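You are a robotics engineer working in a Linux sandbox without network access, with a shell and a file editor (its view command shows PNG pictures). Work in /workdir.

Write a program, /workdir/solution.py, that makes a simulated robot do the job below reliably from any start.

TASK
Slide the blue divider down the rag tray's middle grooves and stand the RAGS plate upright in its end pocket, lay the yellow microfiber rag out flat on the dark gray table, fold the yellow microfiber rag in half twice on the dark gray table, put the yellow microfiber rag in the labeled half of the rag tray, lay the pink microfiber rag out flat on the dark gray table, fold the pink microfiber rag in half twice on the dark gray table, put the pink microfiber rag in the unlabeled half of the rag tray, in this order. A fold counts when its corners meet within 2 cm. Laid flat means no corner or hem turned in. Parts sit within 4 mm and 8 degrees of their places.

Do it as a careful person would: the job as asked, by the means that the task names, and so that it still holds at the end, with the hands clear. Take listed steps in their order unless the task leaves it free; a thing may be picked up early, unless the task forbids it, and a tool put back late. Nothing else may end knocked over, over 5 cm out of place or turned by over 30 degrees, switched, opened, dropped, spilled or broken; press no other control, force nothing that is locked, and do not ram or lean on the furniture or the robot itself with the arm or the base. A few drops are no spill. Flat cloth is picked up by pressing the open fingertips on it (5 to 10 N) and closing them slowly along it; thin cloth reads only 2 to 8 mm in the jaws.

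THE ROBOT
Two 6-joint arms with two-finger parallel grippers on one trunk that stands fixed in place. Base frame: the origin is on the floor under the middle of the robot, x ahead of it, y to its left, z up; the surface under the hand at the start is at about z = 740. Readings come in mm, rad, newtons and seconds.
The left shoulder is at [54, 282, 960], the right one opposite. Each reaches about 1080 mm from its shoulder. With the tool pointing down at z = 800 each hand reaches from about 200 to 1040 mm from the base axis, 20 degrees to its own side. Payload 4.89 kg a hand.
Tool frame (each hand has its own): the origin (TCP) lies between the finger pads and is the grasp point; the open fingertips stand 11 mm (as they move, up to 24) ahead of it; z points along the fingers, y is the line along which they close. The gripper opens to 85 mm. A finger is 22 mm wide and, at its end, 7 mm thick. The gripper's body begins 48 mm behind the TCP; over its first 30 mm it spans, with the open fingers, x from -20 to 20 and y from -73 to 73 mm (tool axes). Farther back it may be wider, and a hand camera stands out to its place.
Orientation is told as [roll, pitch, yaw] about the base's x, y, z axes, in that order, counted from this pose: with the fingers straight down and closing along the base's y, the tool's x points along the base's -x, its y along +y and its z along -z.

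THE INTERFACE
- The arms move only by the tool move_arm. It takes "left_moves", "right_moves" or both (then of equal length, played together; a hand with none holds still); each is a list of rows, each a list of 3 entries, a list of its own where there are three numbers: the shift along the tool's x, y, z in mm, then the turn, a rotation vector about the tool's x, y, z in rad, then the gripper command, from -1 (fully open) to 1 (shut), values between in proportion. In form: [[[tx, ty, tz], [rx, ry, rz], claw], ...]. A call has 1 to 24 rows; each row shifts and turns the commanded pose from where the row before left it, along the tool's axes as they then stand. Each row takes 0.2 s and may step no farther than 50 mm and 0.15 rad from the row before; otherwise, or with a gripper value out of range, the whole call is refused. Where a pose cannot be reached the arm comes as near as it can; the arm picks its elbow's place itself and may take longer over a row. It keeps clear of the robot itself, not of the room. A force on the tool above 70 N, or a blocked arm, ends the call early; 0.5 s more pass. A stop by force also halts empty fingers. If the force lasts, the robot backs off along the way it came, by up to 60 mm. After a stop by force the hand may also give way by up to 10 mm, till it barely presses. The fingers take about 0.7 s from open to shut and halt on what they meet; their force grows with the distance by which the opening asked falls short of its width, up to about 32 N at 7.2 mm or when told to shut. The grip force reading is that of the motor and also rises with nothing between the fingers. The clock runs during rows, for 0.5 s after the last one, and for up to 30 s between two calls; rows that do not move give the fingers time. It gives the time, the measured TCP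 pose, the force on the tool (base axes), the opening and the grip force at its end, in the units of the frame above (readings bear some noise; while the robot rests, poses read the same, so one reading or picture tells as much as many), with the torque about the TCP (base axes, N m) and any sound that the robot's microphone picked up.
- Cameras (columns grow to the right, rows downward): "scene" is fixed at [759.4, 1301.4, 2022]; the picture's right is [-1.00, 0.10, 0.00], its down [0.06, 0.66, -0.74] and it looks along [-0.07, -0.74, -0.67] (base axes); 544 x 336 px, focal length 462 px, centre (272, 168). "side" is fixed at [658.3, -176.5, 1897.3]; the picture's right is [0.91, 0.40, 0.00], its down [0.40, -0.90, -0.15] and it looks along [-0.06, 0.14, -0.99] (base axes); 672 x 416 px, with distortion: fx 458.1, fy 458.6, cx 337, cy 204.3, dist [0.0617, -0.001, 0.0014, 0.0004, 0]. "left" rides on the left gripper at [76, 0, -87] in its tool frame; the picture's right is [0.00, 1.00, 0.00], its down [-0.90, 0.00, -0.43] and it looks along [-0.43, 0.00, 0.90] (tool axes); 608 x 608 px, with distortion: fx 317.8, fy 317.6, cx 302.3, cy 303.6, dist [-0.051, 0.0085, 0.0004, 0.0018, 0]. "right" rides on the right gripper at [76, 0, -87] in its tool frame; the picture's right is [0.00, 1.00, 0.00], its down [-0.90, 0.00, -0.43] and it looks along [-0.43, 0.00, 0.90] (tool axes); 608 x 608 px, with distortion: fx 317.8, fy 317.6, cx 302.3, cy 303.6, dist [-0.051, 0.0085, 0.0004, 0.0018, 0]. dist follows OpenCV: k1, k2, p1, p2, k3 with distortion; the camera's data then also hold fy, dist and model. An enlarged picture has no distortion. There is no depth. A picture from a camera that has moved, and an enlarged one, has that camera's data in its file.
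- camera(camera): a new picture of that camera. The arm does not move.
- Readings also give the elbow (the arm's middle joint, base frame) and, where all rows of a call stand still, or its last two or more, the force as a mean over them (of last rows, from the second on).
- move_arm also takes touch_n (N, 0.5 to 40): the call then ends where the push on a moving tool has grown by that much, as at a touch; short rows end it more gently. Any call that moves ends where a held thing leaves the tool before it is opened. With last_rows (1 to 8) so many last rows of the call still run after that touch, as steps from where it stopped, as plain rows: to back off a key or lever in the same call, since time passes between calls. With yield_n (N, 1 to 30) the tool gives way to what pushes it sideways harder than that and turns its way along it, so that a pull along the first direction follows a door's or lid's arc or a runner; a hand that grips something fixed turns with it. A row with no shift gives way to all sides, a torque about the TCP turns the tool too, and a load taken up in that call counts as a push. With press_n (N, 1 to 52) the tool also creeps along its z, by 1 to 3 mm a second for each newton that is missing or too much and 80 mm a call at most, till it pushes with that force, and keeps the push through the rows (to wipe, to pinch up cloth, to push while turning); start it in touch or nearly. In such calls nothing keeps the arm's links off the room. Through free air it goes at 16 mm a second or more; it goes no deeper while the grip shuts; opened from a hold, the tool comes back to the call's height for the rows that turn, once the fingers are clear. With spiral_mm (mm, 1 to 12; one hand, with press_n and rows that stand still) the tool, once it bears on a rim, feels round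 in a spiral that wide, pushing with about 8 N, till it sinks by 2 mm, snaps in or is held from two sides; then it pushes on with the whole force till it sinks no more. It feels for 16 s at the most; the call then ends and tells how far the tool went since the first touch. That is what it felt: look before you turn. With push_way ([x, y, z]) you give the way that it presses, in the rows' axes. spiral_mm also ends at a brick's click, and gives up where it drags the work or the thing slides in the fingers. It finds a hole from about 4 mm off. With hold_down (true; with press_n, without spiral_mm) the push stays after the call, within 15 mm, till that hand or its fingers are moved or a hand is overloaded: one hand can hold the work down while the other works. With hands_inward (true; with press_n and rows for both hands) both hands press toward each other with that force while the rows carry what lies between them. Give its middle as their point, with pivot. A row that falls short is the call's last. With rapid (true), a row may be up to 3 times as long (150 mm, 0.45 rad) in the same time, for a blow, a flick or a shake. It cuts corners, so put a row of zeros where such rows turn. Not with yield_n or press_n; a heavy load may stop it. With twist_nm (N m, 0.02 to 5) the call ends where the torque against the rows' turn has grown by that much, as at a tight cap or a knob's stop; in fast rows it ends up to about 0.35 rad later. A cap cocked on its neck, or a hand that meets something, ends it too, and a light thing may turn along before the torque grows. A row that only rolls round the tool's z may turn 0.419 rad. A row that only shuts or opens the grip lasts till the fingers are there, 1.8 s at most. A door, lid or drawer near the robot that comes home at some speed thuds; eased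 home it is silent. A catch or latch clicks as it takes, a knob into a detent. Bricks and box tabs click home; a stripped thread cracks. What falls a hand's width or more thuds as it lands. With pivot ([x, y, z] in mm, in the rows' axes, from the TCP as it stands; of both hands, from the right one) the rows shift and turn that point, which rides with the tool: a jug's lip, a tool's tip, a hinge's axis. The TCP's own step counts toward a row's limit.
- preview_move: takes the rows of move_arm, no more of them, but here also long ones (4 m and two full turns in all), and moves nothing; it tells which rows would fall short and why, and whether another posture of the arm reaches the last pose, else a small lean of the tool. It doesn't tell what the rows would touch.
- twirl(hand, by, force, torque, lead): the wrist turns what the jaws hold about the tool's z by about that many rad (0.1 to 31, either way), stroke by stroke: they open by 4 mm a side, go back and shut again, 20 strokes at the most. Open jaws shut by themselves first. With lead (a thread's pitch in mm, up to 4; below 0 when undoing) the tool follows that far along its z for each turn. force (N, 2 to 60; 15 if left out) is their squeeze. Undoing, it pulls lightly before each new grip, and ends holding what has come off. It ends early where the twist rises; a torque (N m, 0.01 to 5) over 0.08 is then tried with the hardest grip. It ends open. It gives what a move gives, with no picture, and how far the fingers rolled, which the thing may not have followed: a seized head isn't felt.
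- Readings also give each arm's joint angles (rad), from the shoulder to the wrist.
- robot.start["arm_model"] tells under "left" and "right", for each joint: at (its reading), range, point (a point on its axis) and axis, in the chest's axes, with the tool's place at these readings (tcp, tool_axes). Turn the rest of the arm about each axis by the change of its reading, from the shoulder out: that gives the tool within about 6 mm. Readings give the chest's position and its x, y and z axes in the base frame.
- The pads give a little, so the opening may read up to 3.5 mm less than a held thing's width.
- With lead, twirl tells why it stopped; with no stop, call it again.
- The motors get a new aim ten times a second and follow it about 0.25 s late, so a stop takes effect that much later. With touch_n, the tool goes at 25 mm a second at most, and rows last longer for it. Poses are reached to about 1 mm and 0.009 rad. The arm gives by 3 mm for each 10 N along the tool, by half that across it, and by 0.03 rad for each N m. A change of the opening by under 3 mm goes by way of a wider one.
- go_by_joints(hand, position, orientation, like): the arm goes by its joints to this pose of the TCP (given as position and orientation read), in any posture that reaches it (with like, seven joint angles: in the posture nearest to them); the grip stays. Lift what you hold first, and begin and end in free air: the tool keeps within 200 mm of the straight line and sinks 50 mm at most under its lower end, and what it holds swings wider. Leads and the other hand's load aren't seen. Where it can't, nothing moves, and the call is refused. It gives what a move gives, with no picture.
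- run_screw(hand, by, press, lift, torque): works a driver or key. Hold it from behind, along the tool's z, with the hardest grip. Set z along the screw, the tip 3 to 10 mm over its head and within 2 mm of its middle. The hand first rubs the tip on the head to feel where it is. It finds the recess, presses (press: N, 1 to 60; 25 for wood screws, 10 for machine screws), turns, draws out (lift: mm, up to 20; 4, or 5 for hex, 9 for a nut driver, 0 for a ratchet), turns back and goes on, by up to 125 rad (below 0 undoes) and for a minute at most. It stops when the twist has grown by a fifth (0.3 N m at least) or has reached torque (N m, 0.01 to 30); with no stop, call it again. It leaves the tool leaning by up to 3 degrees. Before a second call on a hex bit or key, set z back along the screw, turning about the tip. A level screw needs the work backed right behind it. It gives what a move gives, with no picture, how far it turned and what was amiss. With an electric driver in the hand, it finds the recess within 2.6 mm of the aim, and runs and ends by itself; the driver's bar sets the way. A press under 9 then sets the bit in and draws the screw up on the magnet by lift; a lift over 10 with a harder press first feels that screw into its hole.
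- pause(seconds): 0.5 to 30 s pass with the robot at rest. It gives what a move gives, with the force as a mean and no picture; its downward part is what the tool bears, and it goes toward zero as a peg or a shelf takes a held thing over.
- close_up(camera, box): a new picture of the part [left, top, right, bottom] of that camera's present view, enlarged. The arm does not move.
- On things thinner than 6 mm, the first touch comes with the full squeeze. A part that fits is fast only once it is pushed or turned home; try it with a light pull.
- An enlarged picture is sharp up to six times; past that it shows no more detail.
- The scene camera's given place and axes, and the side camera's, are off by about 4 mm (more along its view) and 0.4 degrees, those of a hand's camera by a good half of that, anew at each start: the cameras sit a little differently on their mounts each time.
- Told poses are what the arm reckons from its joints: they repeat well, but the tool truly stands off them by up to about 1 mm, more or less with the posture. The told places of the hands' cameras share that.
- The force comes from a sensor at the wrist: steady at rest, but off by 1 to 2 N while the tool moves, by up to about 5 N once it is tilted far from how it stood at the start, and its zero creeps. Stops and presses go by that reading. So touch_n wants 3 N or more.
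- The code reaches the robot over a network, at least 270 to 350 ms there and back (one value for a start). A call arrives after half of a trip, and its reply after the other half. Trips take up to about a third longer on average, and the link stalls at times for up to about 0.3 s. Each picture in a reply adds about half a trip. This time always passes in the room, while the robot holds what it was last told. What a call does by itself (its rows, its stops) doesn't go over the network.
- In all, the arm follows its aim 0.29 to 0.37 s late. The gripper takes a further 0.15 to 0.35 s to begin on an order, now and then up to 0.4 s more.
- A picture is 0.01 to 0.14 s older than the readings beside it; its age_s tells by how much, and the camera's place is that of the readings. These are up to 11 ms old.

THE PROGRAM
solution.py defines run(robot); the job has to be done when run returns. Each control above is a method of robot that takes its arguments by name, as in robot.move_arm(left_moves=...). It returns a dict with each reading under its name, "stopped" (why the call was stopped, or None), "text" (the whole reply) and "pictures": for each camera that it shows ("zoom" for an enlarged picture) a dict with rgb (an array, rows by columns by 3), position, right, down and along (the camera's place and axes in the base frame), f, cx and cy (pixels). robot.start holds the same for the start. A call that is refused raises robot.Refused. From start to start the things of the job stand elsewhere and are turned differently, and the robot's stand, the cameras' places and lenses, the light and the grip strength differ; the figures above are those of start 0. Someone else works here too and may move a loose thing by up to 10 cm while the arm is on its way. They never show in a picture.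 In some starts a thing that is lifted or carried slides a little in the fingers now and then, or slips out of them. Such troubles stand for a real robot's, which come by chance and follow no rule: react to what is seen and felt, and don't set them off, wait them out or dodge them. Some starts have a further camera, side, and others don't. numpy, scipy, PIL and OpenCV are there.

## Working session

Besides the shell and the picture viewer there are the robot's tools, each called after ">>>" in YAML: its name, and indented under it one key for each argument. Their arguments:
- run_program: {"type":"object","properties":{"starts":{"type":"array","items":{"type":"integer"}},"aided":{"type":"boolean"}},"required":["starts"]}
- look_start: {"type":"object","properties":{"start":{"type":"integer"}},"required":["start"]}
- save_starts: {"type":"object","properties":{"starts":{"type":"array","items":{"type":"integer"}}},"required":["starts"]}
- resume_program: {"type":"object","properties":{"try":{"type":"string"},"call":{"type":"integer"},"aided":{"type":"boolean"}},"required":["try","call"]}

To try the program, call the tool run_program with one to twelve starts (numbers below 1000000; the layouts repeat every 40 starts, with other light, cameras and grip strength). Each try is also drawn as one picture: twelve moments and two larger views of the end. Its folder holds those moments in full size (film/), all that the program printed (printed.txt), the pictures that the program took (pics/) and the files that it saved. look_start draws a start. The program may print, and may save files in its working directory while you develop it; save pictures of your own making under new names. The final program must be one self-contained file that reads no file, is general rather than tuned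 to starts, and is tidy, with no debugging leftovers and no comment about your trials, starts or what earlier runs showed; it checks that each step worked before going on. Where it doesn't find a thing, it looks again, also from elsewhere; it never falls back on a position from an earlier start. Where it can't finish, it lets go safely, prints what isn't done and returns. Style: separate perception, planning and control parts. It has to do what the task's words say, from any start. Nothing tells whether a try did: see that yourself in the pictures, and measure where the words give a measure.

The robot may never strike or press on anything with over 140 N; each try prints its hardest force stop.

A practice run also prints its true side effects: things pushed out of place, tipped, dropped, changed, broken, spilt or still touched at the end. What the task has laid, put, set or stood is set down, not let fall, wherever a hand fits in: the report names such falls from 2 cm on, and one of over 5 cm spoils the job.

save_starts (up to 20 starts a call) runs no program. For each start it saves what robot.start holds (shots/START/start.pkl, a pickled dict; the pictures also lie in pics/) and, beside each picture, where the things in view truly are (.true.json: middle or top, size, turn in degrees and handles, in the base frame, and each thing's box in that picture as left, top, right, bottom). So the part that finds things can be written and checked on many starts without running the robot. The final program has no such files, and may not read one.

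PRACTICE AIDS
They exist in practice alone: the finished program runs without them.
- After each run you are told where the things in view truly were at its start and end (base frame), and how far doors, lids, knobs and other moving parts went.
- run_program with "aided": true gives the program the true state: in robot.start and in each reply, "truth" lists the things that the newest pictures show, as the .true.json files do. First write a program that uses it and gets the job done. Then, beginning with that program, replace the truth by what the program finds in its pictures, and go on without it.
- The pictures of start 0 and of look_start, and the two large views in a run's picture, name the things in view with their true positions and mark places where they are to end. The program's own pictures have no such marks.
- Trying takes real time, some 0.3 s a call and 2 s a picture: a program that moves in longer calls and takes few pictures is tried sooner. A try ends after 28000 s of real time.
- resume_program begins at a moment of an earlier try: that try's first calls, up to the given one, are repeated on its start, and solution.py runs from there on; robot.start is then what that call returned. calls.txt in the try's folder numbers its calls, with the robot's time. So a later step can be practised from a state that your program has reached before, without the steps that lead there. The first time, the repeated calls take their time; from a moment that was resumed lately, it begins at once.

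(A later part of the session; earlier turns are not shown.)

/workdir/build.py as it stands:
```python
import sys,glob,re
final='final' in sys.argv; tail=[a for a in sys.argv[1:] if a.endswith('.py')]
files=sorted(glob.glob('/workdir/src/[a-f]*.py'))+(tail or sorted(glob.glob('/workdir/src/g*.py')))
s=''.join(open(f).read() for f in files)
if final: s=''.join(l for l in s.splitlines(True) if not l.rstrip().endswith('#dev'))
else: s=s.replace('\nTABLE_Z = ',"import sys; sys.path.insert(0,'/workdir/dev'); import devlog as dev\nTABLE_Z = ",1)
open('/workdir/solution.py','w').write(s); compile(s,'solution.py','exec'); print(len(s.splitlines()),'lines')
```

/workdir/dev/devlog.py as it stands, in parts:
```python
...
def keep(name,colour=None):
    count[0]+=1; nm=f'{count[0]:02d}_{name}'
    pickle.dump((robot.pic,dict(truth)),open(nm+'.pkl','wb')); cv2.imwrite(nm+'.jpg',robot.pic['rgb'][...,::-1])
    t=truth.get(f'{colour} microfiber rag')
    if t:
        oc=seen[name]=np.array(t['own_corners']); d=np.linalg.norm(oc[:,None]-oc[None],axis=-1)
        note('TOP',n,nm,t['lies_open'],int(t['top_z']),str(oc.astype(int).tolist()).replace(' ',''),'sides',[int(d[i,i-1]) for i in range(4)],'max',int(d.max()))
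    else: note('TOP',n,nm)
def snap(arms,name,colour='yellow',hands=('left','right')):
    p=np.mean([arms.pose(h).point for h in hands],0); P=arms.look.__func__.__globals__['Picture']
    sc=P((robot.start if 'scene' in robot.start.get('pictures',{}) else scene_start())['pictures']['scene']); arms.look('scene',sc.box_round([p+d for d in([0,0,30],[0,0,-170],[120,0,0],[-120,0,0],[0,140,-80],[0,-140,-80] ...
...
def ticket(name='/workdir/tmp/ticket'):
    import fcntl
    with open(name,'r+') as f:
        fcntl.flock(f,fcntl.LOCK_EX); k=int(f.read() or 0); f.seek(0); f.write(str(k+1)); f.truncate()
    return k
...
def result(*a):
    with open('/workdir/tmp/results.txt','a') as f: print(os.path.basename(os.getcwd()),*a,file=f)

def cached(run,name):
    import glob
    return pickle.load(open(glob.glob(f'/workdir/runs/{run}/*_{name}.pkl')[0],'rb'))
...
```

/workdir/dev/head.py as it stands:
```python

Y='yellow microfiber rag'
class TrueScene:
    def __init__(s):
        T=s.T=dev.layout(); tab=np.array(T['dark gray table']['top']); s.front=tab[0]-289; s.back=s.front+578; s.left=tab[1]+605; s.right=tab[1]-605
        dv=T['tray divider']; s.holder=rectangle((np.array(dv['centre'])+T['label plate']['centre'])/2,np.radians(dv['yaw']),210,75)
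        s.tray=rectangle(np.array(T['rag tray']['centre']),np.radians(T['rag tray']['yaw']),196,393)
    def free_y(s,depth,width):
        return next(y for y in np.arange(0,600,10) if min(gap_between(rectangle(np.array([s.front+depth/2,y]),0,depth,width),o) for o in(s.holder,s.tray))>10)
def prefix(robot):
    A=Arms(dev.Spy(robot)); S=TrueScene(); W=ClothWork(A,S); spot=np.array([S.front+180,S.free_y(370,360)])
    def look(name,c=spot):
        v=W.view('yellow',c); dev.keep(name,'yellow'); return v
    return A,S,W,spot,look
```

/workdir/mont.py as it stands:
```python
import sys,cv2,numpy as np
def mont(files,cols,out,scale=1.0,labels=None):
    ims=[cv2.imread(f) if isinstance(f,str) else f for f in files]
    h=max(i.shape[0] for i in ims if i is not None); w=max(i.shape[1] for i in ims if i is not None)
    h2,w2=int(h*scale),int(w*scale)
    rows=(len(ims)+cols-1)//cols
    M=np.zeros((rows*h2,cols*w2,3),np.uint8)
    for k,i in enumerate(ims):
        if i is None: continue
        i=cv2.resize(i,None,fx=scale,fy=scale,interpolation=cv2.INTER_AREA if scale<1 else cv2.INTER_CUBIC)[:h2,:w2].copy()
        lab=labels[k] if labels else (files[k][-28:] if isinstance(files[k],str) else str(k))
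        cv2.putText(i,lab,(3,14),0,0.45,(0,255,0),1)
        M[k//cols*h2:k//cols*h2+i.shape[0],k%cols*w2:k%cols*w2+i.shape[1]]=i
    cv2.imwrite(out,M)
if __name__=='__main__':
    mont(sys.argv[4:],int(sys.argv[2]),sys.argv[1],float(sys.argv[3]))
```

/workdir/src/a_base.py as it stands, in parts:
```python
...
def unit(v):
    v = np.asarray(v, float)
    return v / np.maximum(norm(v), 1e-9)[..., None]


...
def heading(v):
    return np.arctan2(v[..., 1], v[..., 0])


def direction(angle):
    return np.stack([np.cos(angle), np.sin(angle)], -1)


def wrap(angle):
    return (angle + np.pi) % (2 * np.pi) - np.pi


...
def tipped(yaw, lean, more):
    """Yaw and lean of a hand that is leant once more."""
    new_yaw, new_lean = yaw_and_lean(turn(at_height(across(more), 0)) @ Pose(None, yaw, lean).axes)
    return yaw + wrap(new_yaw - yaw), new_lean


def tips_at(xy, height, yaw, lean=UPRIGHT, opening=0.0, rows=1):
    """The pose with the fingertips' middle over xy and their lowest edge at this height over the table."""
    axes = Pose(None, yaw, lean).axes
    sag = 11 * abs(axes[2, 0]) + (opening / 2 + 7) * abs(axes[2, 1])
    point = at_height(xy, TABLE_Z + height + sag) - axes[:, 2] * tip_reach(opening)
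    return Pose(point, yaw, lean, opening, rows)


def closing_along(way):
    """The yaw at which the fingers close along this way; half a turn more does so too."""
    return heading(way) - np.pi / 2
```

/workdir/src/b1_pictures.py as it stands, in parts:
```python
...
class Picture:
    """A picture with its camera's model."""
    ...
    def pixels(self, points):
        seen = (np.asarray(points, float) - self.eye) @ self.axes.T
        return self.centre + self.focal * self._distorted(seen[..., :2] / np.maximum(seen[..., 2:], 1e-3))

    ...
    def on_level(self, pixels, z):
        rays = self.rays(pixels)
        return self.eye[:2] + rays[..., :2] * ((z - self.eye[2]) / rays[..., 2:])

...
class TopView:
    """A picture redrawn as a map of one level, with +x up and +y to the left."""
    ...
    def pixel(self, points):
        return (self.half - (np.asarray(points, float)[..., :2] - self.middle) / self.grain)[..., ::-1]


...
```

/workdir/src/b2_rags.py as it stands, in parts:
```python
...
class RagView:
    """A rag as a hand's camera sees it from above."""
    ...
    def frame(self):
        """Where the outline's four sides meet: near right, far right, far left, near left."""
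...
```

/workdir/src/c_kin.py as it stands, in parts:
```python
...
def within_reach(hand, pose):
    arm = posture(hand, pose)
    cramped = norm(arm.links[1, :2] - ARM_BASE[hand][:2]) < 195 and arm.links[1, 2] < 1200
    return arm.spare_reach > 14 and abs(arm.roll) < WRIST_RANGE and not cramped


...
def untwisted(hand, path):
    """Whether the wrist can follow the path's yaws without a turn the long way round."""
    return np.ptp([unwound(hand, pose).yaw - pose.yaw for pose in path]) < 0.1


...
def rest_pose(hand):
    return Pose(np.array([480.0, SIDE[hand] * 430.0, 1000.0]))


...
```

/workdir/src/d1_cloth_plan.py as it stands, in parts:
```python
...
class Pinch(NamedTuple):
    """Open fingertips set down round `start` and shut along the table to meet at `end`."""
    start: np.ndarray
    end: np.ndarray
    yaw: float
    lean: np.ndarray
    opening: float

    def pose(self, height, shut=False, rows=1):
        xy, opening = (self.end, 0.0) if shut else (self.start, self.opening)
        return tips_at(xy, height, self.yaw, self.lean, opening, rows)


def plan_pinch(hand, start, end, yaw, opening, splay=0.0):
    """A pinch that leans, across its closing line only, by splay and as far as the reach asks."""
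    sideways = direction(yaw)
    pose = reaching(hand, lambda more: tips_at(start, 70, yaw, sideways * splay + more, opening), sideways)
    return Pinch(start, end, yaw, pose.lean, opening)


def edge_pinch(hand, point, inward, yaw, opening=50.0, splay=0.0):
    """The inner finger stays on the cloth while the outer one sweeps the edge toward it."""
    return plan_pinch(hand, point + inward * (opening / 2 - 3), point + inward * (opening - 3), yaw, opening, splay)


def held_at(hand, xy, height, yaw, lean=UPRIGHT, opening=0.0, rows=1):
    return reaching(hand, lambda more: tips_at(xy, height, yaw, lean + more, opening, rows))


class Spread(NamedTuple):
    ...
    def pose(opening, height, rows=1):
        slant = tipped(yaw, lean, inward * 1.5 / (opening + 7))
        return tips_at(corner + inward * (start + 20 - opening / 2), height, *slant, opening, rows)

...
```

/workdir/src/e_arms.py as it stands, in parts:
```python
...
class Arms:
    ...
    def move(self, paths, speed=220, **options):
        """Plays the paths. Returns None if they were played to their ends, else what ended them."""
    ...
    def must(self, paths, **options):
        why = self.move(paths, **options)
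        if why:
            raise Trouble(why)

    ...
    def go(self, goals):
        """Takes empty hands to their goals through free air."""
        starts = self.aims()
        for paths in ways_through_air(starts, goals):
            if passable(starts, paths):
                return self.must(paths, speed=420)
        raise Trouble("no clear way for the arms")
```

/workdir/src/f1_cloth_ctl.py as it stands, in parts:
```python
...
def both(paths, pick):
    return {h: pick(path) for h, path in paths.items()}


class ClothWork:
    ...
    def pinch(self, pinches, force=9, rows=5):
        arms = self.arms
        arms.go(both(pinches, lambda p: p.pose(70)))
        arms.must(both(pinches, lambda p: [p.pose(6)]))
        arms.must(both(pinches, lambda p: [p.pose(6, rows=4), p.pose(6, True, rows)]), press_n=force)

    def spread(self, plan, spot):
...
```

>>> resume_program:
  try: "011_start5"
  call: 60
  aided: true

```text
start 5: the program ran to its end; ended at 174 s after 10 calls; force stops 0; side effects: none; picture: runs/016_start5/film.png
truly, at the start (base frame, mm): rag tray middle [577.0, -434.0, 765.0], turned -10.0 degrees; tray divider middle [821.0, -219.0, 775.0], turned -91.0 degrees; label plate middle [777.0, -218.0, 775.0], turned -91.0 degrees; yellow microfiber rag middle [505.0, 171.0, 756.0], its own corners [[546.0, 241.0, 741.0], [463.0, 176.0, 763.0], [439.0, 50.0, 743.0], [585.0, 208.0, 742.0]], 29% lying open; dark gray table top [700.0, -155.0, 740.0], turned -90.0 degrees; labeled half of the rag tray top [562.0, -524.0, 743.0], turned -10.0 degrees; pink microfiber rag middle [788.0, 116.0, 763.0], its own corners [[846.0, 201.0, 741.0], [790.0, 142.0, 741.0], [868.0, 11.0, 754.0], [722.0, 134.0, 741.0]], 30%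 lying open; unlabeled half of the rag tray top [594.0, -335.0, 743.0], turned -10.0 degrees; divider holder middle [799.0, -219.0, 754.0], turned -91.0 degrees
truly, at the end (base frame, mm): rag tray middle [577.0, -434.0, 765.0], turned -10.0 degrees; tray divider middle [821.0, -219.0, 775.0], turned -91.0 degrees; label plate middle [777.0, -218.0, 775.0], turned -91.0 degrees; yellow microfiber rag middle [512.0, -3.0, 749.0], its own corners [[448.0, -75.0, 741.0], [478.0, -43.0, 745.0], [430.0, -59.0, 741.0], [436.0, -54.0, 744.0]], 25% lying open; dark gray table top [700.0, -155.0, 740.0], turned -90.0 degrees; labeled half of the rag tray top [562.0, -524.0, 743.0], turned -10.0 degrees; pink microfiber rag middle [877.0, 333.0, 761.0], its own corners [[919.0, 422.0, 759.0], [920.0, 317.0, 741.0], [928.0, 231.0, 742.0], [825.0, 343.0, 741.0]], 21% lying open; unlabeled half of the rag tray top [594.0, -335.0, 743.0], turned -10.0 degrees; divider holder middle [799.0, -219.0, 754.0], turned -91.0 degrees
```

>>> resume_program:
  try: "011_start5"
  call: 60
  aided: true

```text
start 5: the program ran to its end; ended at 176 s after 10 calls; force stops 0; side effects: none; picture: runs/017_start5/film.png
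truly, at the start (base frame, mm): rag tray middle [577.0, -434.0, 765.0], turned -10.0 degrees; tray divider middle [821.0, -219.0, 775.0], turned -91.0 degrees; label plate middle [777.0, -218.0, 775.0], turned -91.0 degrees; yellow microfiber rag middle [505.0, 171.0, 756.0], its own corners [[546.0, 241.0, 741.0], [463.0, 176.0, 763.0], [439.0, 50.0, 743.0], [585.0, 208.0, 742.0]], 29% lying open; dark gray table top [700.0, -155.0, 740.0], turned -90.0 degrees; labeled half of the rag tray top [562.0, -524.0, 743.0], turned -10.0 degrees; pink microfiber rag middle [788.0, 116.0, 763.0], its own corners [[846.0, 201.0, 741.0], [790.0, 142.0, 741.0], [868.0, 11.0, 754.0], [722.0, 134.0, 741.0]], 30% lying open; unlabeled half of the rag tray top [594.0, -335.0, 743.0], turned -10.0 degrees; divider holder middle [799.0, -219.0, 754.0], turned -91.0 degrees
truly, at the end (base frame, mm): rag tray middle [577.0, -434.0, 765.0], turned -10.0 degrees; tray divider middle [821.0, -219.0, 775.0], turned -91.0 degrees; label plate middle [777.0, -218.0, 775.0], turned -91.0 degrees; yellow microfiber rag middle [516.0, 2.0, 747.0], its own corners [[446.0, -65.0, 746.0], [463.0, -58.0, 741.0], [442.0, -56.0, 741.0], [447.0, -60.0, 741.0]], 25% lying open; dark gray table top [700.0, -155.0, 740.0], turned -90.0 degrees; labeled half of the rag tray top [562.0, -524.0, 743.0], turned -10.0 degrees; pink microfiber rag middle [877.0, 333.0, 761.0], its own corners [[919.0, 422.0, 759.0], [920.0, 317.0, 741.0], [928.0, 231.0, 742.0], [825.0, 343.0, 741.0]], 21% lying open; unlabeled half of the rag tray top [594.0, -335.0, 743.0], turned -10.0 degrees; divider holder middle [799.0, -219.0, 754.0], turned -91.0 degrees
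```

>>> resume_program:
  try: "011_start5"
  call: 60
  aided: true

```text
start 5: the program ran to its end; ended at 171 s after 10 calls; force stops 0; side effects: none; picture: runs/018_start5/film.png
truly, at the start (base frame, mm): rag tray middle [577.0, -434.0, 765.0], turned -10.0 degrees; tray divider middle [821.0, -219.0, 775.0], turned -91.0 degrees; label plate middle [777.0, -218.0, 775.0], turned -91.0 degrees; yellow microfiber rag middle [505.0, 171.0, 756.0], its own corners [[546.0, 241.0, 741.0], [463.0, 176.0, 763.0], [439.0, 50.0, 743.0], [585.0, 208.0, 742.0]], 29% lying open; dark gray table top [700.0, -155.0, 740.0], turned -90.0 degrees; labeled half of the rag tray top [562.0, -524.0, 743.0], turned -10.0 degrees; pink microfiber rag middle [788.0, 116.0, 763.0], its own corners [[846.0, 201.0, 741.0], [790.0, 142.0, 741.0], [868.0, 11.0, 754.0], [722.0, 134.0, 741.0]], 30% lying open; unlabeled half of the rag tray top [594.0, -335.0, 743.0], turned -10.0 degrees; divider holder middle [799.0, -219.0, 754.0], turned -91.0 degrees
truly, at the end (base frame, mm): rag tray middle [577.0, -434.0, 765.0], turned -10.0 degrees; tray divider middle [821.0, -219.0, 775.0], turned -91.0 degrees; label plate middle [777.0, -218.0, 775.0], turned -91.0 degrees; yellow microfiber rag middle [514.0, -4.0, 749.0], its own corners [[452.0, -75.0, 741.0], [468.0, -51.0, 742.0], [435.0, -63.0, 741.0], [443.0, -58.0, 743.0]], 25% lying open; dark gray table top [700.0, -155.0, 740.0], turned -90.0 degrees; labeled half of the rag tray top [562.0, -524.0, 743.0], turned -10.0 degrees; pink microfiber rag middle [877.0, 333.0, 761.0], its own corners [[919.0, 422.0, 759.0], [920.0, 317.0, 741.0], [928.0, 231.0, 742.0], [825.0, 343.0, 741.0]],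 21% lying open; unlabeled half of the rag tray top [594.0, -335.0, 743.0], turned -10.0 degrees; divider holder middle [799.0, -219.0, 754.0], turned -91.0 degrees
```

```bash
cd /workdir; cat tmp/results.txt; python3 -c "
import cv2,glob
from mont import mont
fs=[f for r in range(15,19) for f in sorted(glob.glob(f'runs/0{r}_start5/0*.jpg'))]
mont([cv2.resize(cv2.imread(f),(400,400)) for f in fs],3,'v/a.png',1.0,[f[5:] for f in fs])"
```

```text
014_start5 0 (12, 56, 12) moved [-35  26  20 -25] w [6.1, 4.8] [[-0.07, -0.09, 0.02], [-0.06, 0.12, 0.0]] 2516 56
015_start5 (12, 56, 12, 1) moved [-36  26  18 -27] hang [[-2,-7,6],[3,-1,16],[2,2,-16],[-3,6,-6]] end [[1,-8,2],[16,4,-2],[-13,0,-2],[-4,4,2]] 29
016_start5 (25, 56, 12, 0) moved [-23  23  20 -18] hang [[-1,-7,5],[-1,-11,24],[3,6,-19],[-2,13,-10]] end [[0,-17,-2],[30,15,2],[-18,-1,-2],[-12,4,1]] 50
017_start5 (12, 76, 16, 0) moved [-31  42  34 -28] hang [[-6,-4,-2],[4,4,11],[2,2,-8],[2,-2,-1]] end [[-4,-5,4],[14,2,-1],[-8,4,-1],[-2,0,-1]] 21
018_start5 (6, 56, 12, 1) moved [-35  23  18 -26] hang [[-1,-2,4],[0,-8,18],[3,2,-16],[-2,8,-6]] end [[2,-13,-1],[18,11,0],[-14,-1,-1],[-6,4,1]] 35
```

View /workdir/v/a.png

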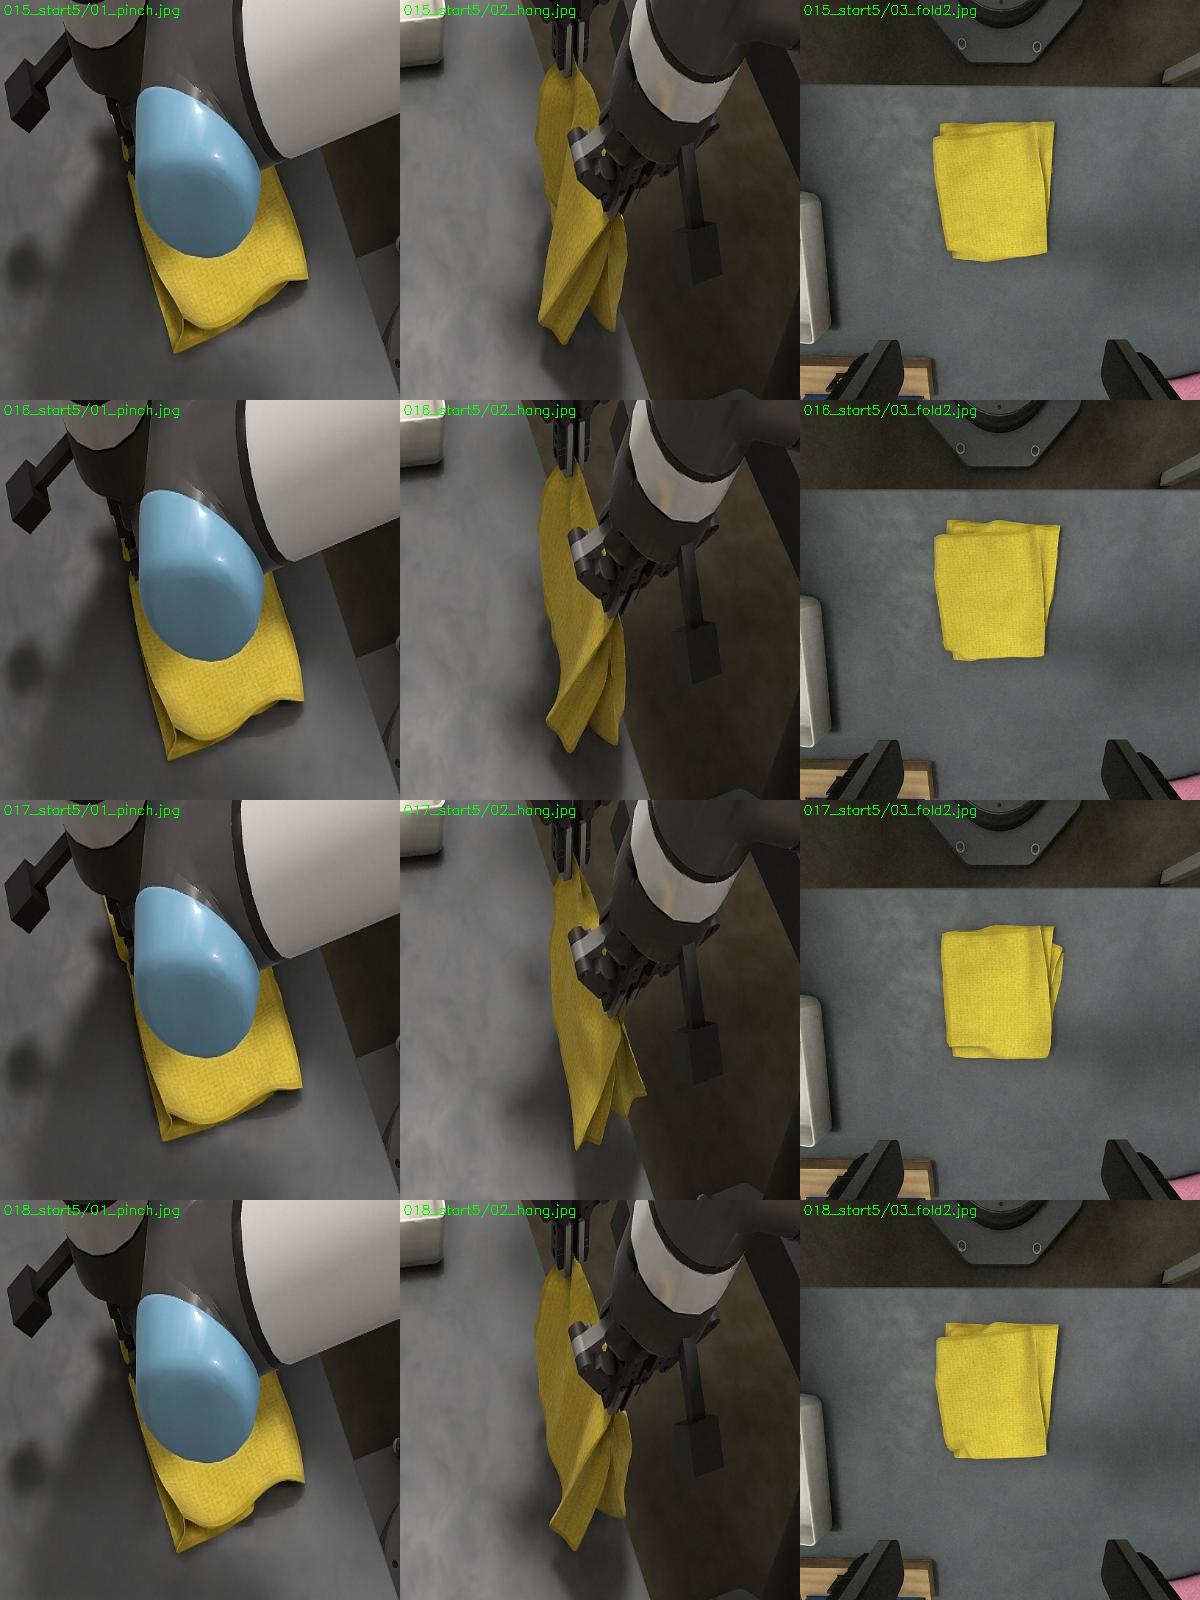

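```bash
cd /workdir && cat > dev/tv.py <<'EOF'
import sys,glob,pickle,types,numpy as np,cv2
sys.path.insert(0,'/workdir'); sys.path.insert(0,'/workdir/dev')
from mont import mont
def load():
    g={}; s=''.join(open(f).read() for f in sorted(glob.glob('/workdir/src/[a-f]*.py')))
    import devlog; g['dev']=devlog; exec(compile(s,'src','exec'),g); return types.SimpleNamespace(**g)
L=load()
def topview(f,half=215,grain=1.0,colour='yellow',marks=True):
    pic,tr=pickle.load(open(f,'rb'))[:2]; t=tr[f'{colour} microfiber rag']; oc=np.array(t['own_corners'])
    P=L.Picture(pic); T=L.TopView(P,np.array(t['centre'][:2]),half,grain=grain); im=T.rgb[...,::-1].copy()
    if marks:
        for k,c in enumerate(oc):
            p=T.pixel(P.on_level(P.pixels(c),742)).astype(int); cv2.circle(im,tuple(map(int,p)),7,(0,0,255),1); cv2.putText(im,f'{int(c[2]-740)}',tuple(map(int,p+[8,-8])),0,.4,(255,255,255),1)
    return im
if __name__=='__main__':
    fs=sys.argv[2:]; mont([topview(f) for f in fs],int(sys.argv[1]),'/workdir/v/a.png',.9,[f.split('runs/')[-1][:-4] for f in fs])
EOF
python3 dev/tv.py 5 $(for s in 2 9 10 40 49; do ls runs/011_start$s/0[2-6]_[pqf]*.pkl; done | head -25); ls runs/*/*.pkl | wc -l; ls runs/009_start0 runs/007_start0 runs/005_start0
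```

```text
615
runs/005_start0:
a.pkl
a.png
b.pkl
b.png
c.pkl
c.png
calls.txt
d.pkl
d.png
e.pkl
e.png
f.pkl
f.png
film
film.png
g.pkl
g.png
h.pkl
h.png
log.txt
pics
printed.txt
solution.py

runs/007_start0:
a.pkl
a.png
calls.txt
d.pkl
d.png
e.pkl
e.png
f.pkl
f.png
film
film.png
g.pkl
g.png
h.pkl
h.png
log.txt
pics
printed.txt
solution.py

runs/009_start0:
a.pkl
a.png
calls.txt
d.pkl
d.png
e.pkl
e.png
f.pkl
f.png
film
film.png
g.pkl
g.png
h.pkl
h.png
i.pkl
i.png
j.pkl
j.png
log.txt
pics
printed.txt
solution.py
```

View /workdir/v/a.png

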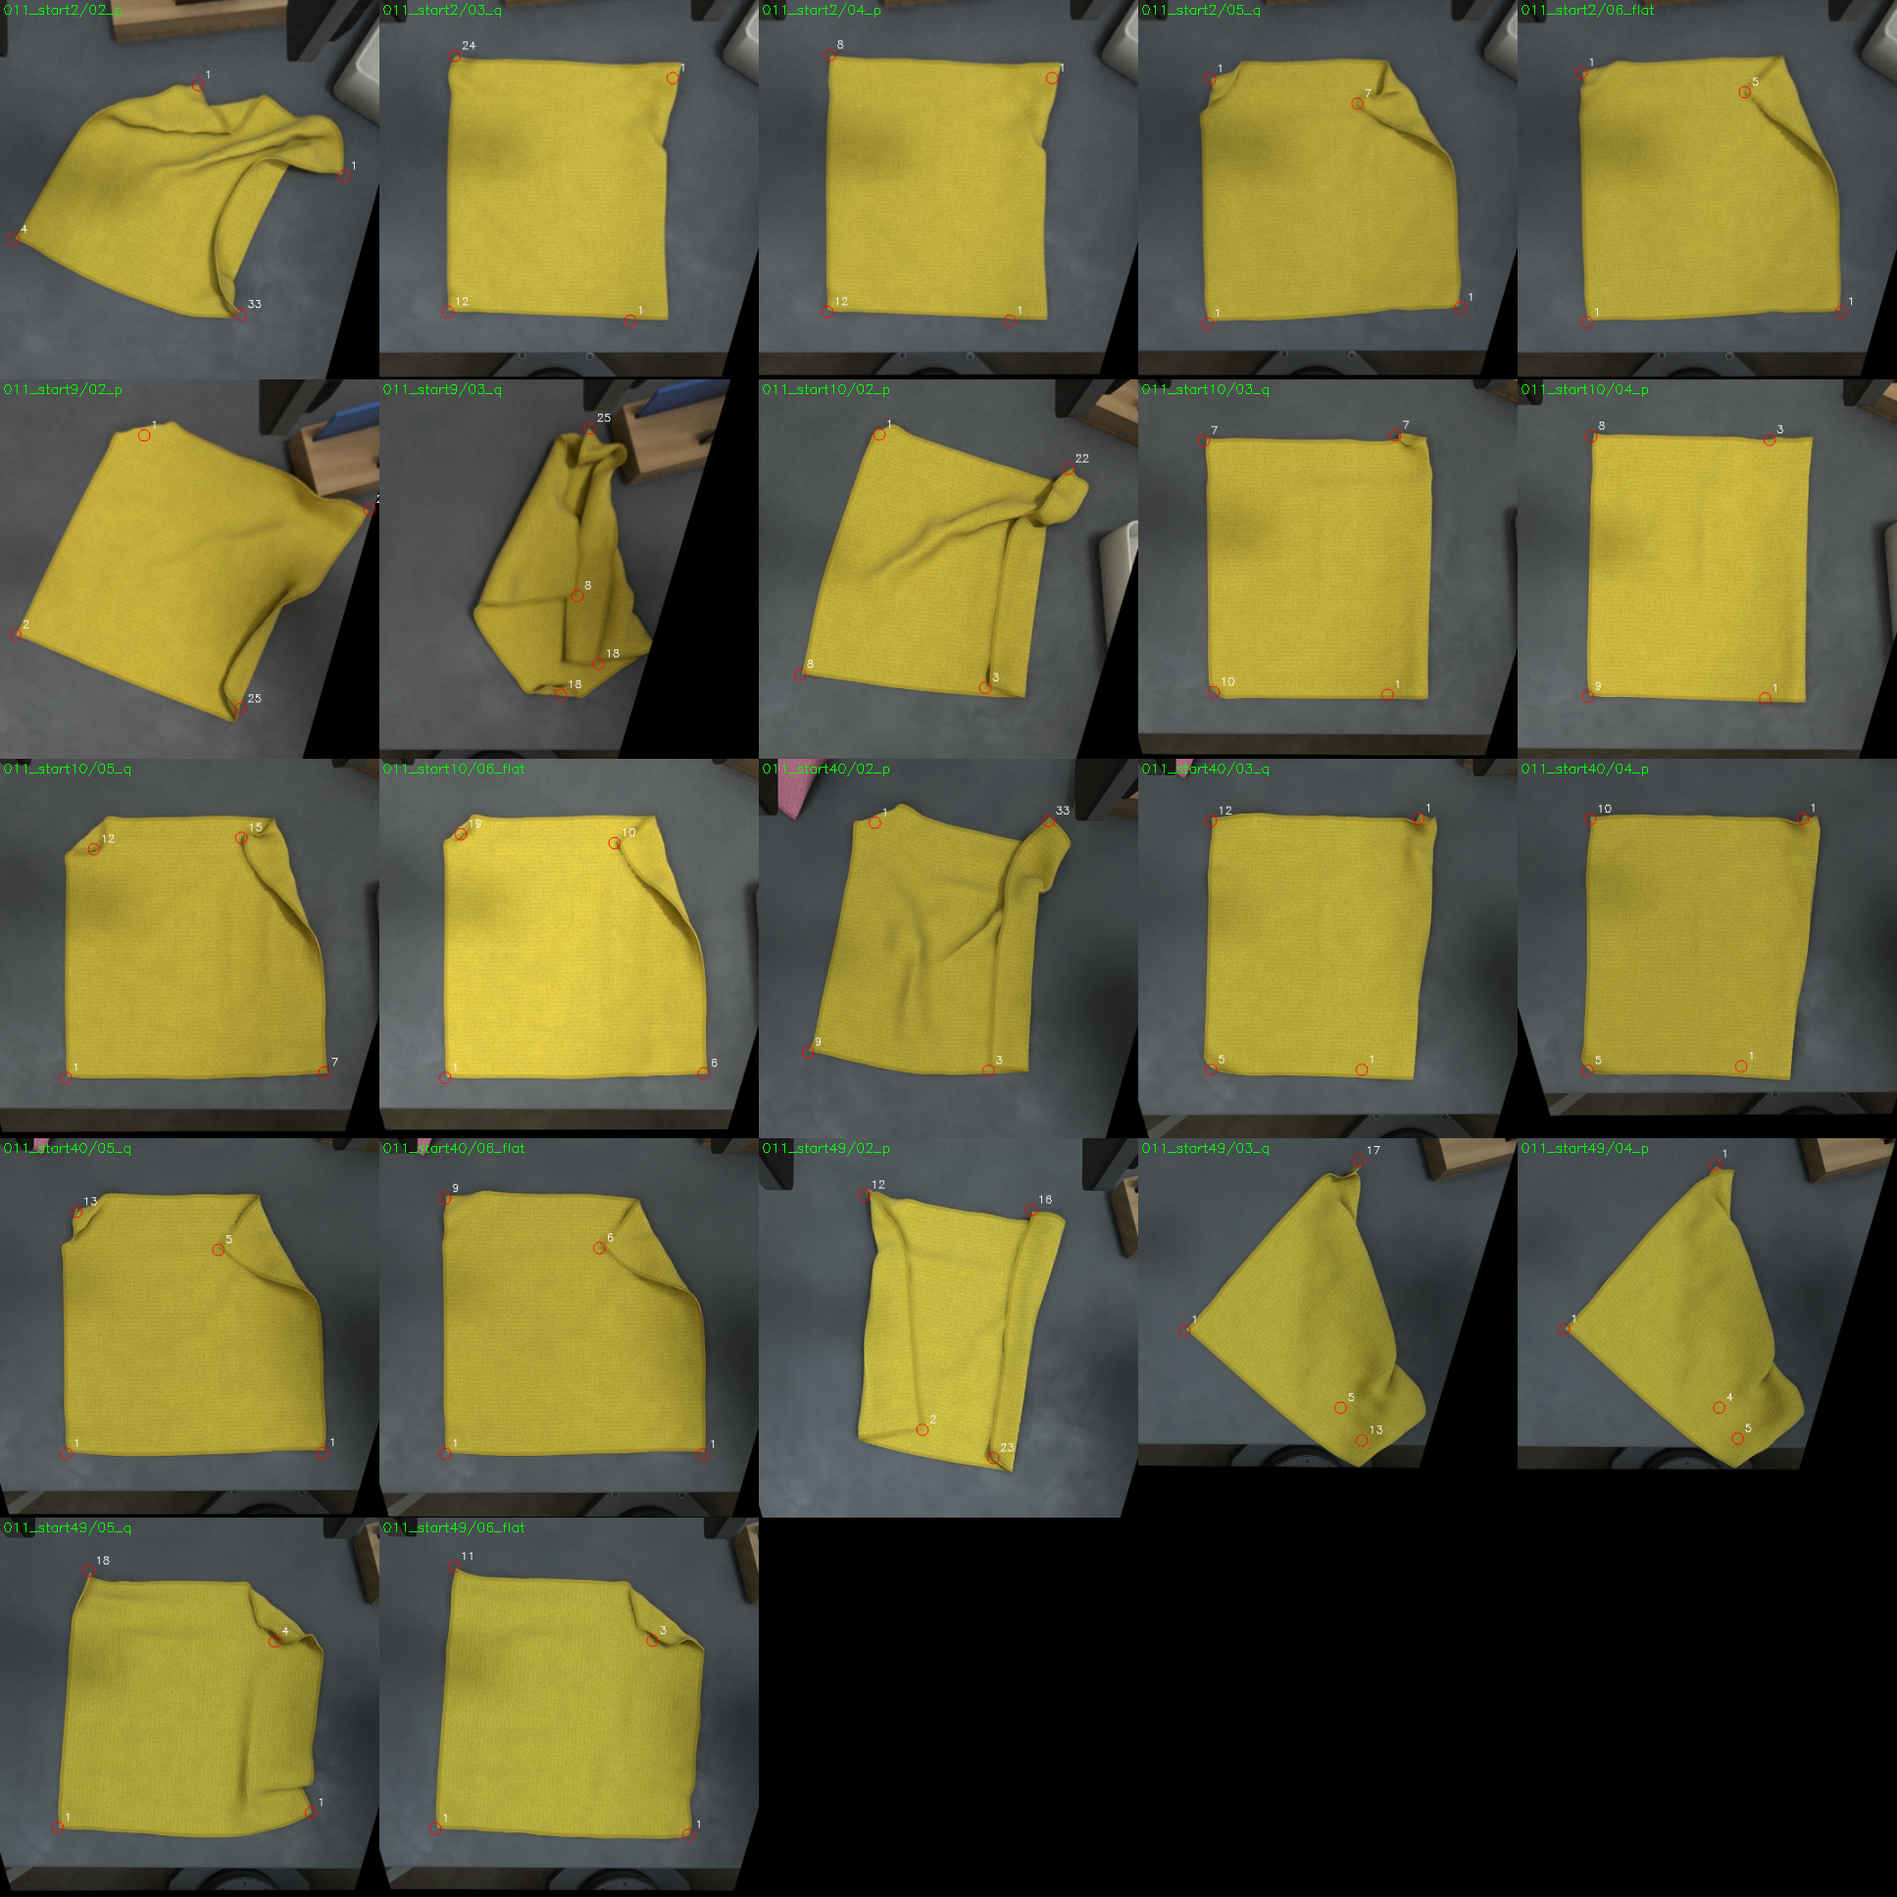

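```bash
cd /workdir && tail -4 runs/017_start5/calls.txt; cat dev/head.py > dev/t_c.py; cat >> dev/t_c.py <<'EOF'
def carry(A,S,W,e,dn,L,w,u,reach,F=10):
    h='right'; c=np.array(S.T['labeled half of the rag tray']['top'][:2]); rot=wrap(heading(u)-heading(-dn))
    for fl in (0,np.pi):
        p=edge_pinch(h,e,dn,closing_along(-dn)+fl,w)
        if untwisted(h,[p.pose(5),held_at(h,c,100,p.yaw+rot)]) and all(within_reach(h,x) for x in [p.pose(5),held_at(h,c,100,p.yaw+rot)]): break
    A.go({'left':rest_pose('left')}); W.pinch({h:p},F,12); L=L-w+3
    dev.snap(A,'pinch',hands=[h])
    A.move({h:[tips_at(p.end+dn*L*(1-np.cos(a)),6+L*np.sin(a),p.yaw,p.lean) for a in(.4,.8,1.2,1.57)]+[tips_at(p.end+dn*L,L+90,p.yaw,p.lean)]},speed=100)
    dev.snap(A,'carry',hands=[h]); yaw=p.yaw+rot; e=c+u*(reach-w+3); f=lambda k,z,ln=0,o=0,r=1:held_at(h,e-u*k,z+3,yaw,u*ln,o,r)
    A.move({h:[f(L+8,L+90),f(L+8,L+14)]},speed=160)
    A.move({h:[f(L-20,L-3),f(.55*L,.72*L,.2),f(.22*L,.38*L,.25),f(0,10,.25)]},speed=90)
    A.move({h:[f(-6,10,.25,26,3),f(-6,10,.25,26),f(-22,28,.1,26),f(-22,100,0,26)]})
    A.go({h:held_at(h,c+[5,0],250,0.,opening=85)}); A.look(h,[150,50,450,350]); dev.keep('tray','yellow')
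def run(robot):
    A,S,W,spot,look=prefix(robot); k=dev.ticket()
    y=S.free_y(230,260); c=np.array([S.front+130,y]); pic,tr=dev.cached('017_start5','fold2')
    v=RagView(Picture(pic),'yellow',c); q=v.frame(); m=q.mean(0); ty=np.radians(S.T['rag tray']['yaw'])
    best=lambda off,like:max([direction(ty+off+k*np.pi/2) for k in range(4)],key=lambda u:u@unit(like))
    if k==0: carry(A,S,W,q[0],unit(m-q[0]),208,62,best(np.pi/4,[-1,-1]),104)
    if k==1: e=(q[1]+q[2])/2; carry(A,S,W,e,unit(m-e),147,46,best(0,[1,-1]),73)
    if k==2: e=(q[0]+q[3])/2; carry(A,S,W,e,unit(m-e),147,46,best(0,[-1,0]),73)
    s=dev.seen; dev.result(k,'pinch',dev.rel(s['pinch']),'hang',dev.rel(s['carry']),'end',dev.rel(s['tray']),dev.spread(s['tray']))
EOF
echo 0 > tmp/ticket; python3 build.py dev/t_c.py
```

```text
67 170.0 s move_arm
68 172.4 s move_arm
69 174.7 s move_arm
70 175.1 s close_up
700 lines
```

>>> resume_program:
  try: "017_start5"
  call: 69
  aided: true

```text
start 5: the program ran to its end; ended at 206 s after 12 calls; force stops 0; side effects: none; picture: runs/019_start5/film.png
truly, at the start (base frame, mm): rag tray middle [577.0, -434.0, 765.0], turned -10.0 degrees; tray divider middle [821.0, -219.0, 775.0], turned -91.0 degrees; label plate middle [777.0, -218.0, 775.0], turned -91.0 degrees; yellow microfiber rag middle [505.0, 171.0, 756.0], its own corners [[546.0, 241.0, 741.0], [463.0, 176.0, 763.0], [439.0, 50.0, 743.0], [585.0, 208.0, 742.0]], 29% lying open; dark gray table top [700.0, -155.0, 740.0], turned -90.0 degrees; labeled half of the rag tray top [562.0, -524.0, 743.0], turned -10.0 degrees; pink microfiber rag middle [788.0, 116.0, 763.0], its own corners [[846.0, 201.0, 741.0], [790.0, 142.0, 741.0], [868.0, 11.0, 754.0], [722.0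, 134.0, 741.0]], 30% lying open; unlabeled half of the rag tray top [594.0, -335.0, 743.0], turned -10.0 degrees; divider holder middle [799.0, -219.0, 754.0], turned -91.0 degrees
truly, at the end (base frame, mm): rag tray middle [577.0, -434.0, 765.0], turned -10.0 degrees; tray divider middle [821.0, -219.0, 775.0], turned -91.0 degrees; label plate middle [777.0, -218.0, 775.0], turned -91.0 degrees; yellow microfiber rag middle [592.0, -484.0, 756.0], its own corners [[492.0, -574.0, 745.0], [593.0, -512.0, 745.0], [566.0, -483.0, 745.0], [515.0, -545.0, 745.0]], 29% lying open; dark gray table top [700.0, -155.0, 740.0], turned -90.0 degrees; labeled half of the rag tray top [562.0, -524.0, 743.0], turned -10.0 degrees; pink microfiber rag middle [877.0, 333.0, 761.0], its own corners [[919.0, 422.0, 759.0], [920.0, 317.0, 741.0], [928.0, 231.0, 742.0], [825.0, 343.0, 741.0]], 21% lying open; unlabeled half of the rag tray top [594.0, -335.0, 743.0], turned -10.0 degrees
```

>>> resume_program:
  try: "017_start5"
  call: 69
  aided: true

```text
start 5: the program ran to its end; ended at 205 s after 12 calls; force stops 0; side effects: none; picture: runs/020_start5/film.png
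truly, at the start (base frame, mm): rag tray middle [577.0, -434.0, 765.0], turned -10.0 degrees; tray divider middle [821.0, -219.0, 775.0], turned -91.0 degrees; label plate middle [777.0, -218.0, 775.0], turned -91.0 degrees; yellow microfiber rag middle [505.0, 171.0, 756.0], its own corners [[546.0, 241.0, 741.0], [463.0, 176.0, 763.0], [439.0, 50.0, 743.0], [585.0, 208.0, 742.0]], 29% lying open; dark gray table top [700.0, -155.0, 740.0], turned -90.0 degrees; labeled half of the rag tray top [562.0, -524.0, 743.0], turned -10.0 degrees; pink microfiber rag middle [788.0, 116.0, 763.0], its own corners [[846.0, 201.0, 741.0], [790.0, 142.0, 741.0], [868.0, 11.0, 754.0], [722.0, 134.0, 741.0]], 30% lying open; unlabeled half of the rag tray top [594.0, -335.0, 743.0], turned -10.0 degrees; divider holder middle [799.0, -219.0, 754.0], turned -91.0 degrees
truly, at the end (base frame, mm): rag tray middle [577.0, -434.0, 765.0], turned -10.0 degrees; tray divider middle [821.0, -219.0, 775.0], turned -91.0 degrees; label plate middle [777.0, -218.0, 775.0], turned -91.0 degrees; yellow microfiber rag middle [514.0, -486.0, 765.0], its own corners [[475.0, -593.0, 745.0], [479.0, -548.0, 753.0], [459.0, -367.0, 753.0], [471.0, -450.0, 741.0]], 31% lying open; dark gray table top [700.0, -155.0, 740.0], turned -90.0 degrees; labeled half of the rag tray top [562.0, -524.0, 743.0], turned -10.0 degrees; pink microfiber rag middle [877.0, 333.0, 761.0], its own corners [[919.0, 422.0, 759.0], [920.0, 317.0, 741.0], [928.0, 231.0, 742.0], [825.0, 343.0, 741.0]], 21% lying open; unlabeled half of the rag tray top [594.0, -335.0, 743.0], turned -10.0 degrees
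```

>>> resume_program:
  try: "017_start5"
  call: 69
  aided: true

```text
start 5: the program ran to its end; ended at 205 s after 12 calls; force stops 0; side effects: none; picture: runs/021_start5/film.png
truly, at the start (base frame, mm): rag tray middle [577.0, -434.0, 765.0], turned -10.0 degrees; tray divider middle [821.0, -219.0, 775.0], turned -91.0 degrees; label plate middle [777.0, -218.0, 775.0], turned -91.0 degrees; yellow microfiber rag middle [505.0, 171.0, 756.0], its own corners [[546.0, 241.0, 741.0], [463.0, 176.0, 763.0], [439.0, 50.0, 743.0], [585.0, 208.0, 742.0]], 29% lying open; dark gray table top [700.0, -155.0, 740.0], turned -90.0 degrees; labeled half of the rag tray top [562.0, -524.0, 743.0], turned -10.0 degrees; pink microfiber rag middle [788.0, 116.0, 763.0], its own corners [[846.0, 201.0, 741.0], [790.0, 142.0, 741.0], [868.0, 11.0, 754.0], [722.0, 134.0, 741.0]], 30% lying open; unlabeled half of the rag tray top [594.0, -335.0, 743.0], turned -10.0 degrees; divider holder middle [799.0, -219.0, 754.0], turned -91.0 degrees
truly, at the end (base frame, mm): rag tray middle [577.0, -434.0, 765.0], turned -10.0 degrees; tray divider middle [821.0, -219.0, 775.0], turned -91.0 degrees; label plate middle [777.0, -218.0, 775.0], turned -91.0 degrees; yellow microfiber rag middle [614.0, -474.0, 758.0], its own corners [[508.0, -580.0, 745.0], [548.0, -425.0, 749.0], [548.0, -396.0, 747.0], [554.0, -500.0, 753.0]], 30% lying open; dark gray table top [700.0, -155.0, 740.0], turned -90.0 degrees; labeled half of the rag tray top [562.0, -524.0, 743.0], turned -10.0 degrees; pink microfiber rag middle [877.0, 333.0, 761.0], its own corners [[919.0, 422.0, 759.0], [920.0, 317.0, 741.0], [928.0, 231.0, 742.0], [825.0, 343.0, 741.0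]], 21% lying open; unlabeled half of the rag tray top [594.0, -335.0, 743.0], turned -10.0 degrees
```

```bash
cd /workdir; tail -3 tmp/results.txt; python3 -c "
import cv2,glob
from mont import mont
fs=[f for r in range(19,22) for f in sorted(glob.glob(f'runs/0{r}_start5/0*.jpg'))]
mont([cv2.resize(cv2.imread(f),(400,400)) for f in fs],3,'v/a.png',1.0,[f[5:] for f in fs])"
```

```text
019_start5 0 pinch [[6,3,6],[-8,-16,-3],[-1,8,-2],[2,6,0]] hang [[20,42,119],[-16,-46,-107],[-22,-42,-122],[18,46,111]] end [[-50,-46,0],[52,16,0],[24,46,0],[-26,-16,0]] 118
020_start5 1 pinch [[-4,-5,3],[14,2,-1],[-6,4,-1],[-4,-1,-1]] hang [[8,-47,51],[19,-16,22],[-11,39,-36],[-17,25,-36]] end [[4,-104,-3],[8,-58,5],[-12,122,5],[0,40,-7]] 226
021_start5 2 pinch [[-3,0,2],[8,-12,0],[-4,10,-2],[-1,2,0]] hang [[58,1,151],[-38,7,-60],[-58,18,-61],[38,-27,-31]] end [[-32,-105,-4],[8,50,0],[8,79,-2],[14,-25,4]] 188
```

View /workdir/v/a.png

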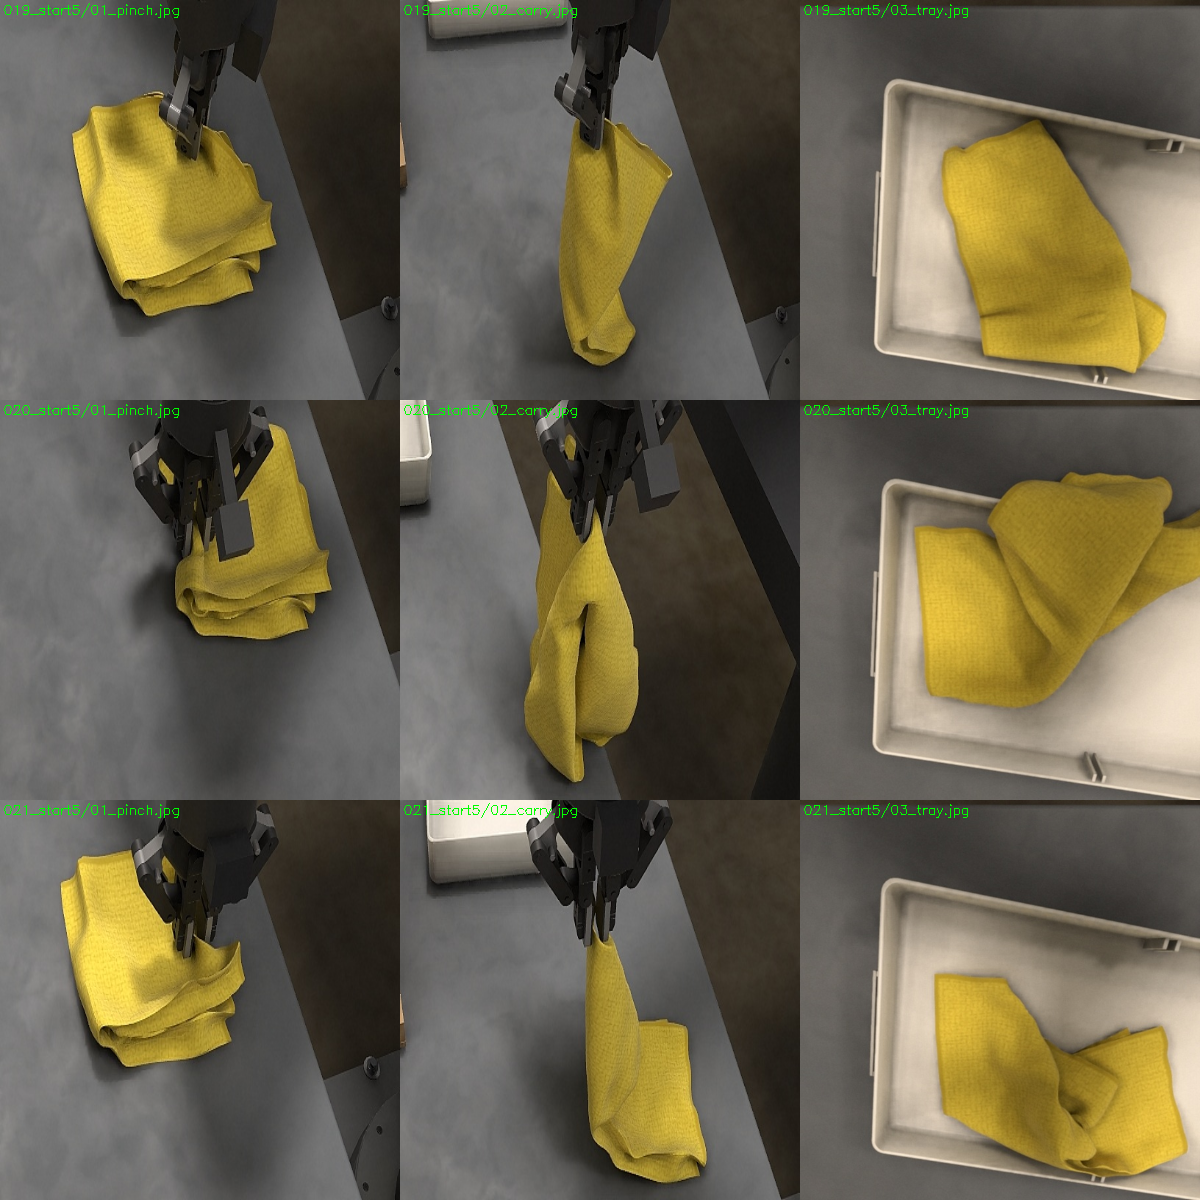

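```bash
cd /workdir && python3 - <<'EOF'
s=open('src/d1_cloth_plan.py').read()
s=s.replace('''    opening: float

    def pose(self, height, shut=False, rows=1):
        xy, opening = (self.end, 0.0) if shut else (self.start, self.opening)
        return tips_at(xy, height, self.yaw, self.lean, opening, rows)
''','''    opening: float
    step: float = 0.0

    def pose(self, height, shut=0.0, rows=1):
        """The hand with the fingers shut by this share; the finger that stays put stands `step` higher."""
        opening = self.opening * (1 - shut)
        slant = tipped(self.yaw, self.lean, unit(self.start - self.end) * self.step / (max(opening, 14) + 7))
        return tips_at(self.start + (self.end - self.start) * shut, height, *slant, opening, rows)
''')
s=s.replace('''def edge_pinch(hand, point, inward, yaw, opening=50.0, splay=0.0):''','''def edge_pinch(hand, point, inward, yaw, opening=50.0, splay=0.0, step=0.0):''')
s=s.replace('''    return plan_pinch(hand, point + inward * (opening / 2 - 3), point + inward * (opening - 3), yaw, opening, splay)''','''    start, end = point + inward * (opening / 2 - 3), point + inward * (opening - 3)
    return plan_pinch(hand, start, end, yaw, opening, splay)._replace(step=step)''')
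open('src/d1_cloth_plan.py','w').write(s)
s=open('src/f1_cloth_ctl.py').read()
s=s.replace("""        arms.must(both(pinches, lambda p: [p.pose(6)]))
        arms.must(both(pinches, lambda p: [p.pose(6, rows=4), p.pose(6, True, rows)]), press_n=force)""","""        arms.must(both(pinches, lambda p: [p.pose(6)]))
        shares = np.linspace(0, 1, rows + 1)[1:]
        arms.must(both(pinches, lambda p: [p.pose(6, rows=4), *(p.pose(6, s) for s in shares)]), press_n=force)""")
open('src/f1_cloth_ctl.py','w').write(s)
s=open('dev/t_c.py').read()
s=s.replace("p=edge_pinch(h,e,dn,closing_along(-dn)+fl,w)","p=edge_pinch(h,e,dn,closing_along(-dn)+fl,w,step=7)").replace("W.pinch({h:p},F,12)","W.pinch({h:p},F,16)")
s=s.replace("208,62,","208,68,").replace("e=(q[1]+q[2])/2; carry(A,S,W,e,unit(m-e),147,46","e=(q[1]+q[2])/2; carry(A,S,W,e,unit(m-e),147,66")
open('dev/t_c.py','w').write(s)
EOF
echo 0 > tmp/ticket; python3 build.py dev/t_c.py
```

```text
705 lines
```

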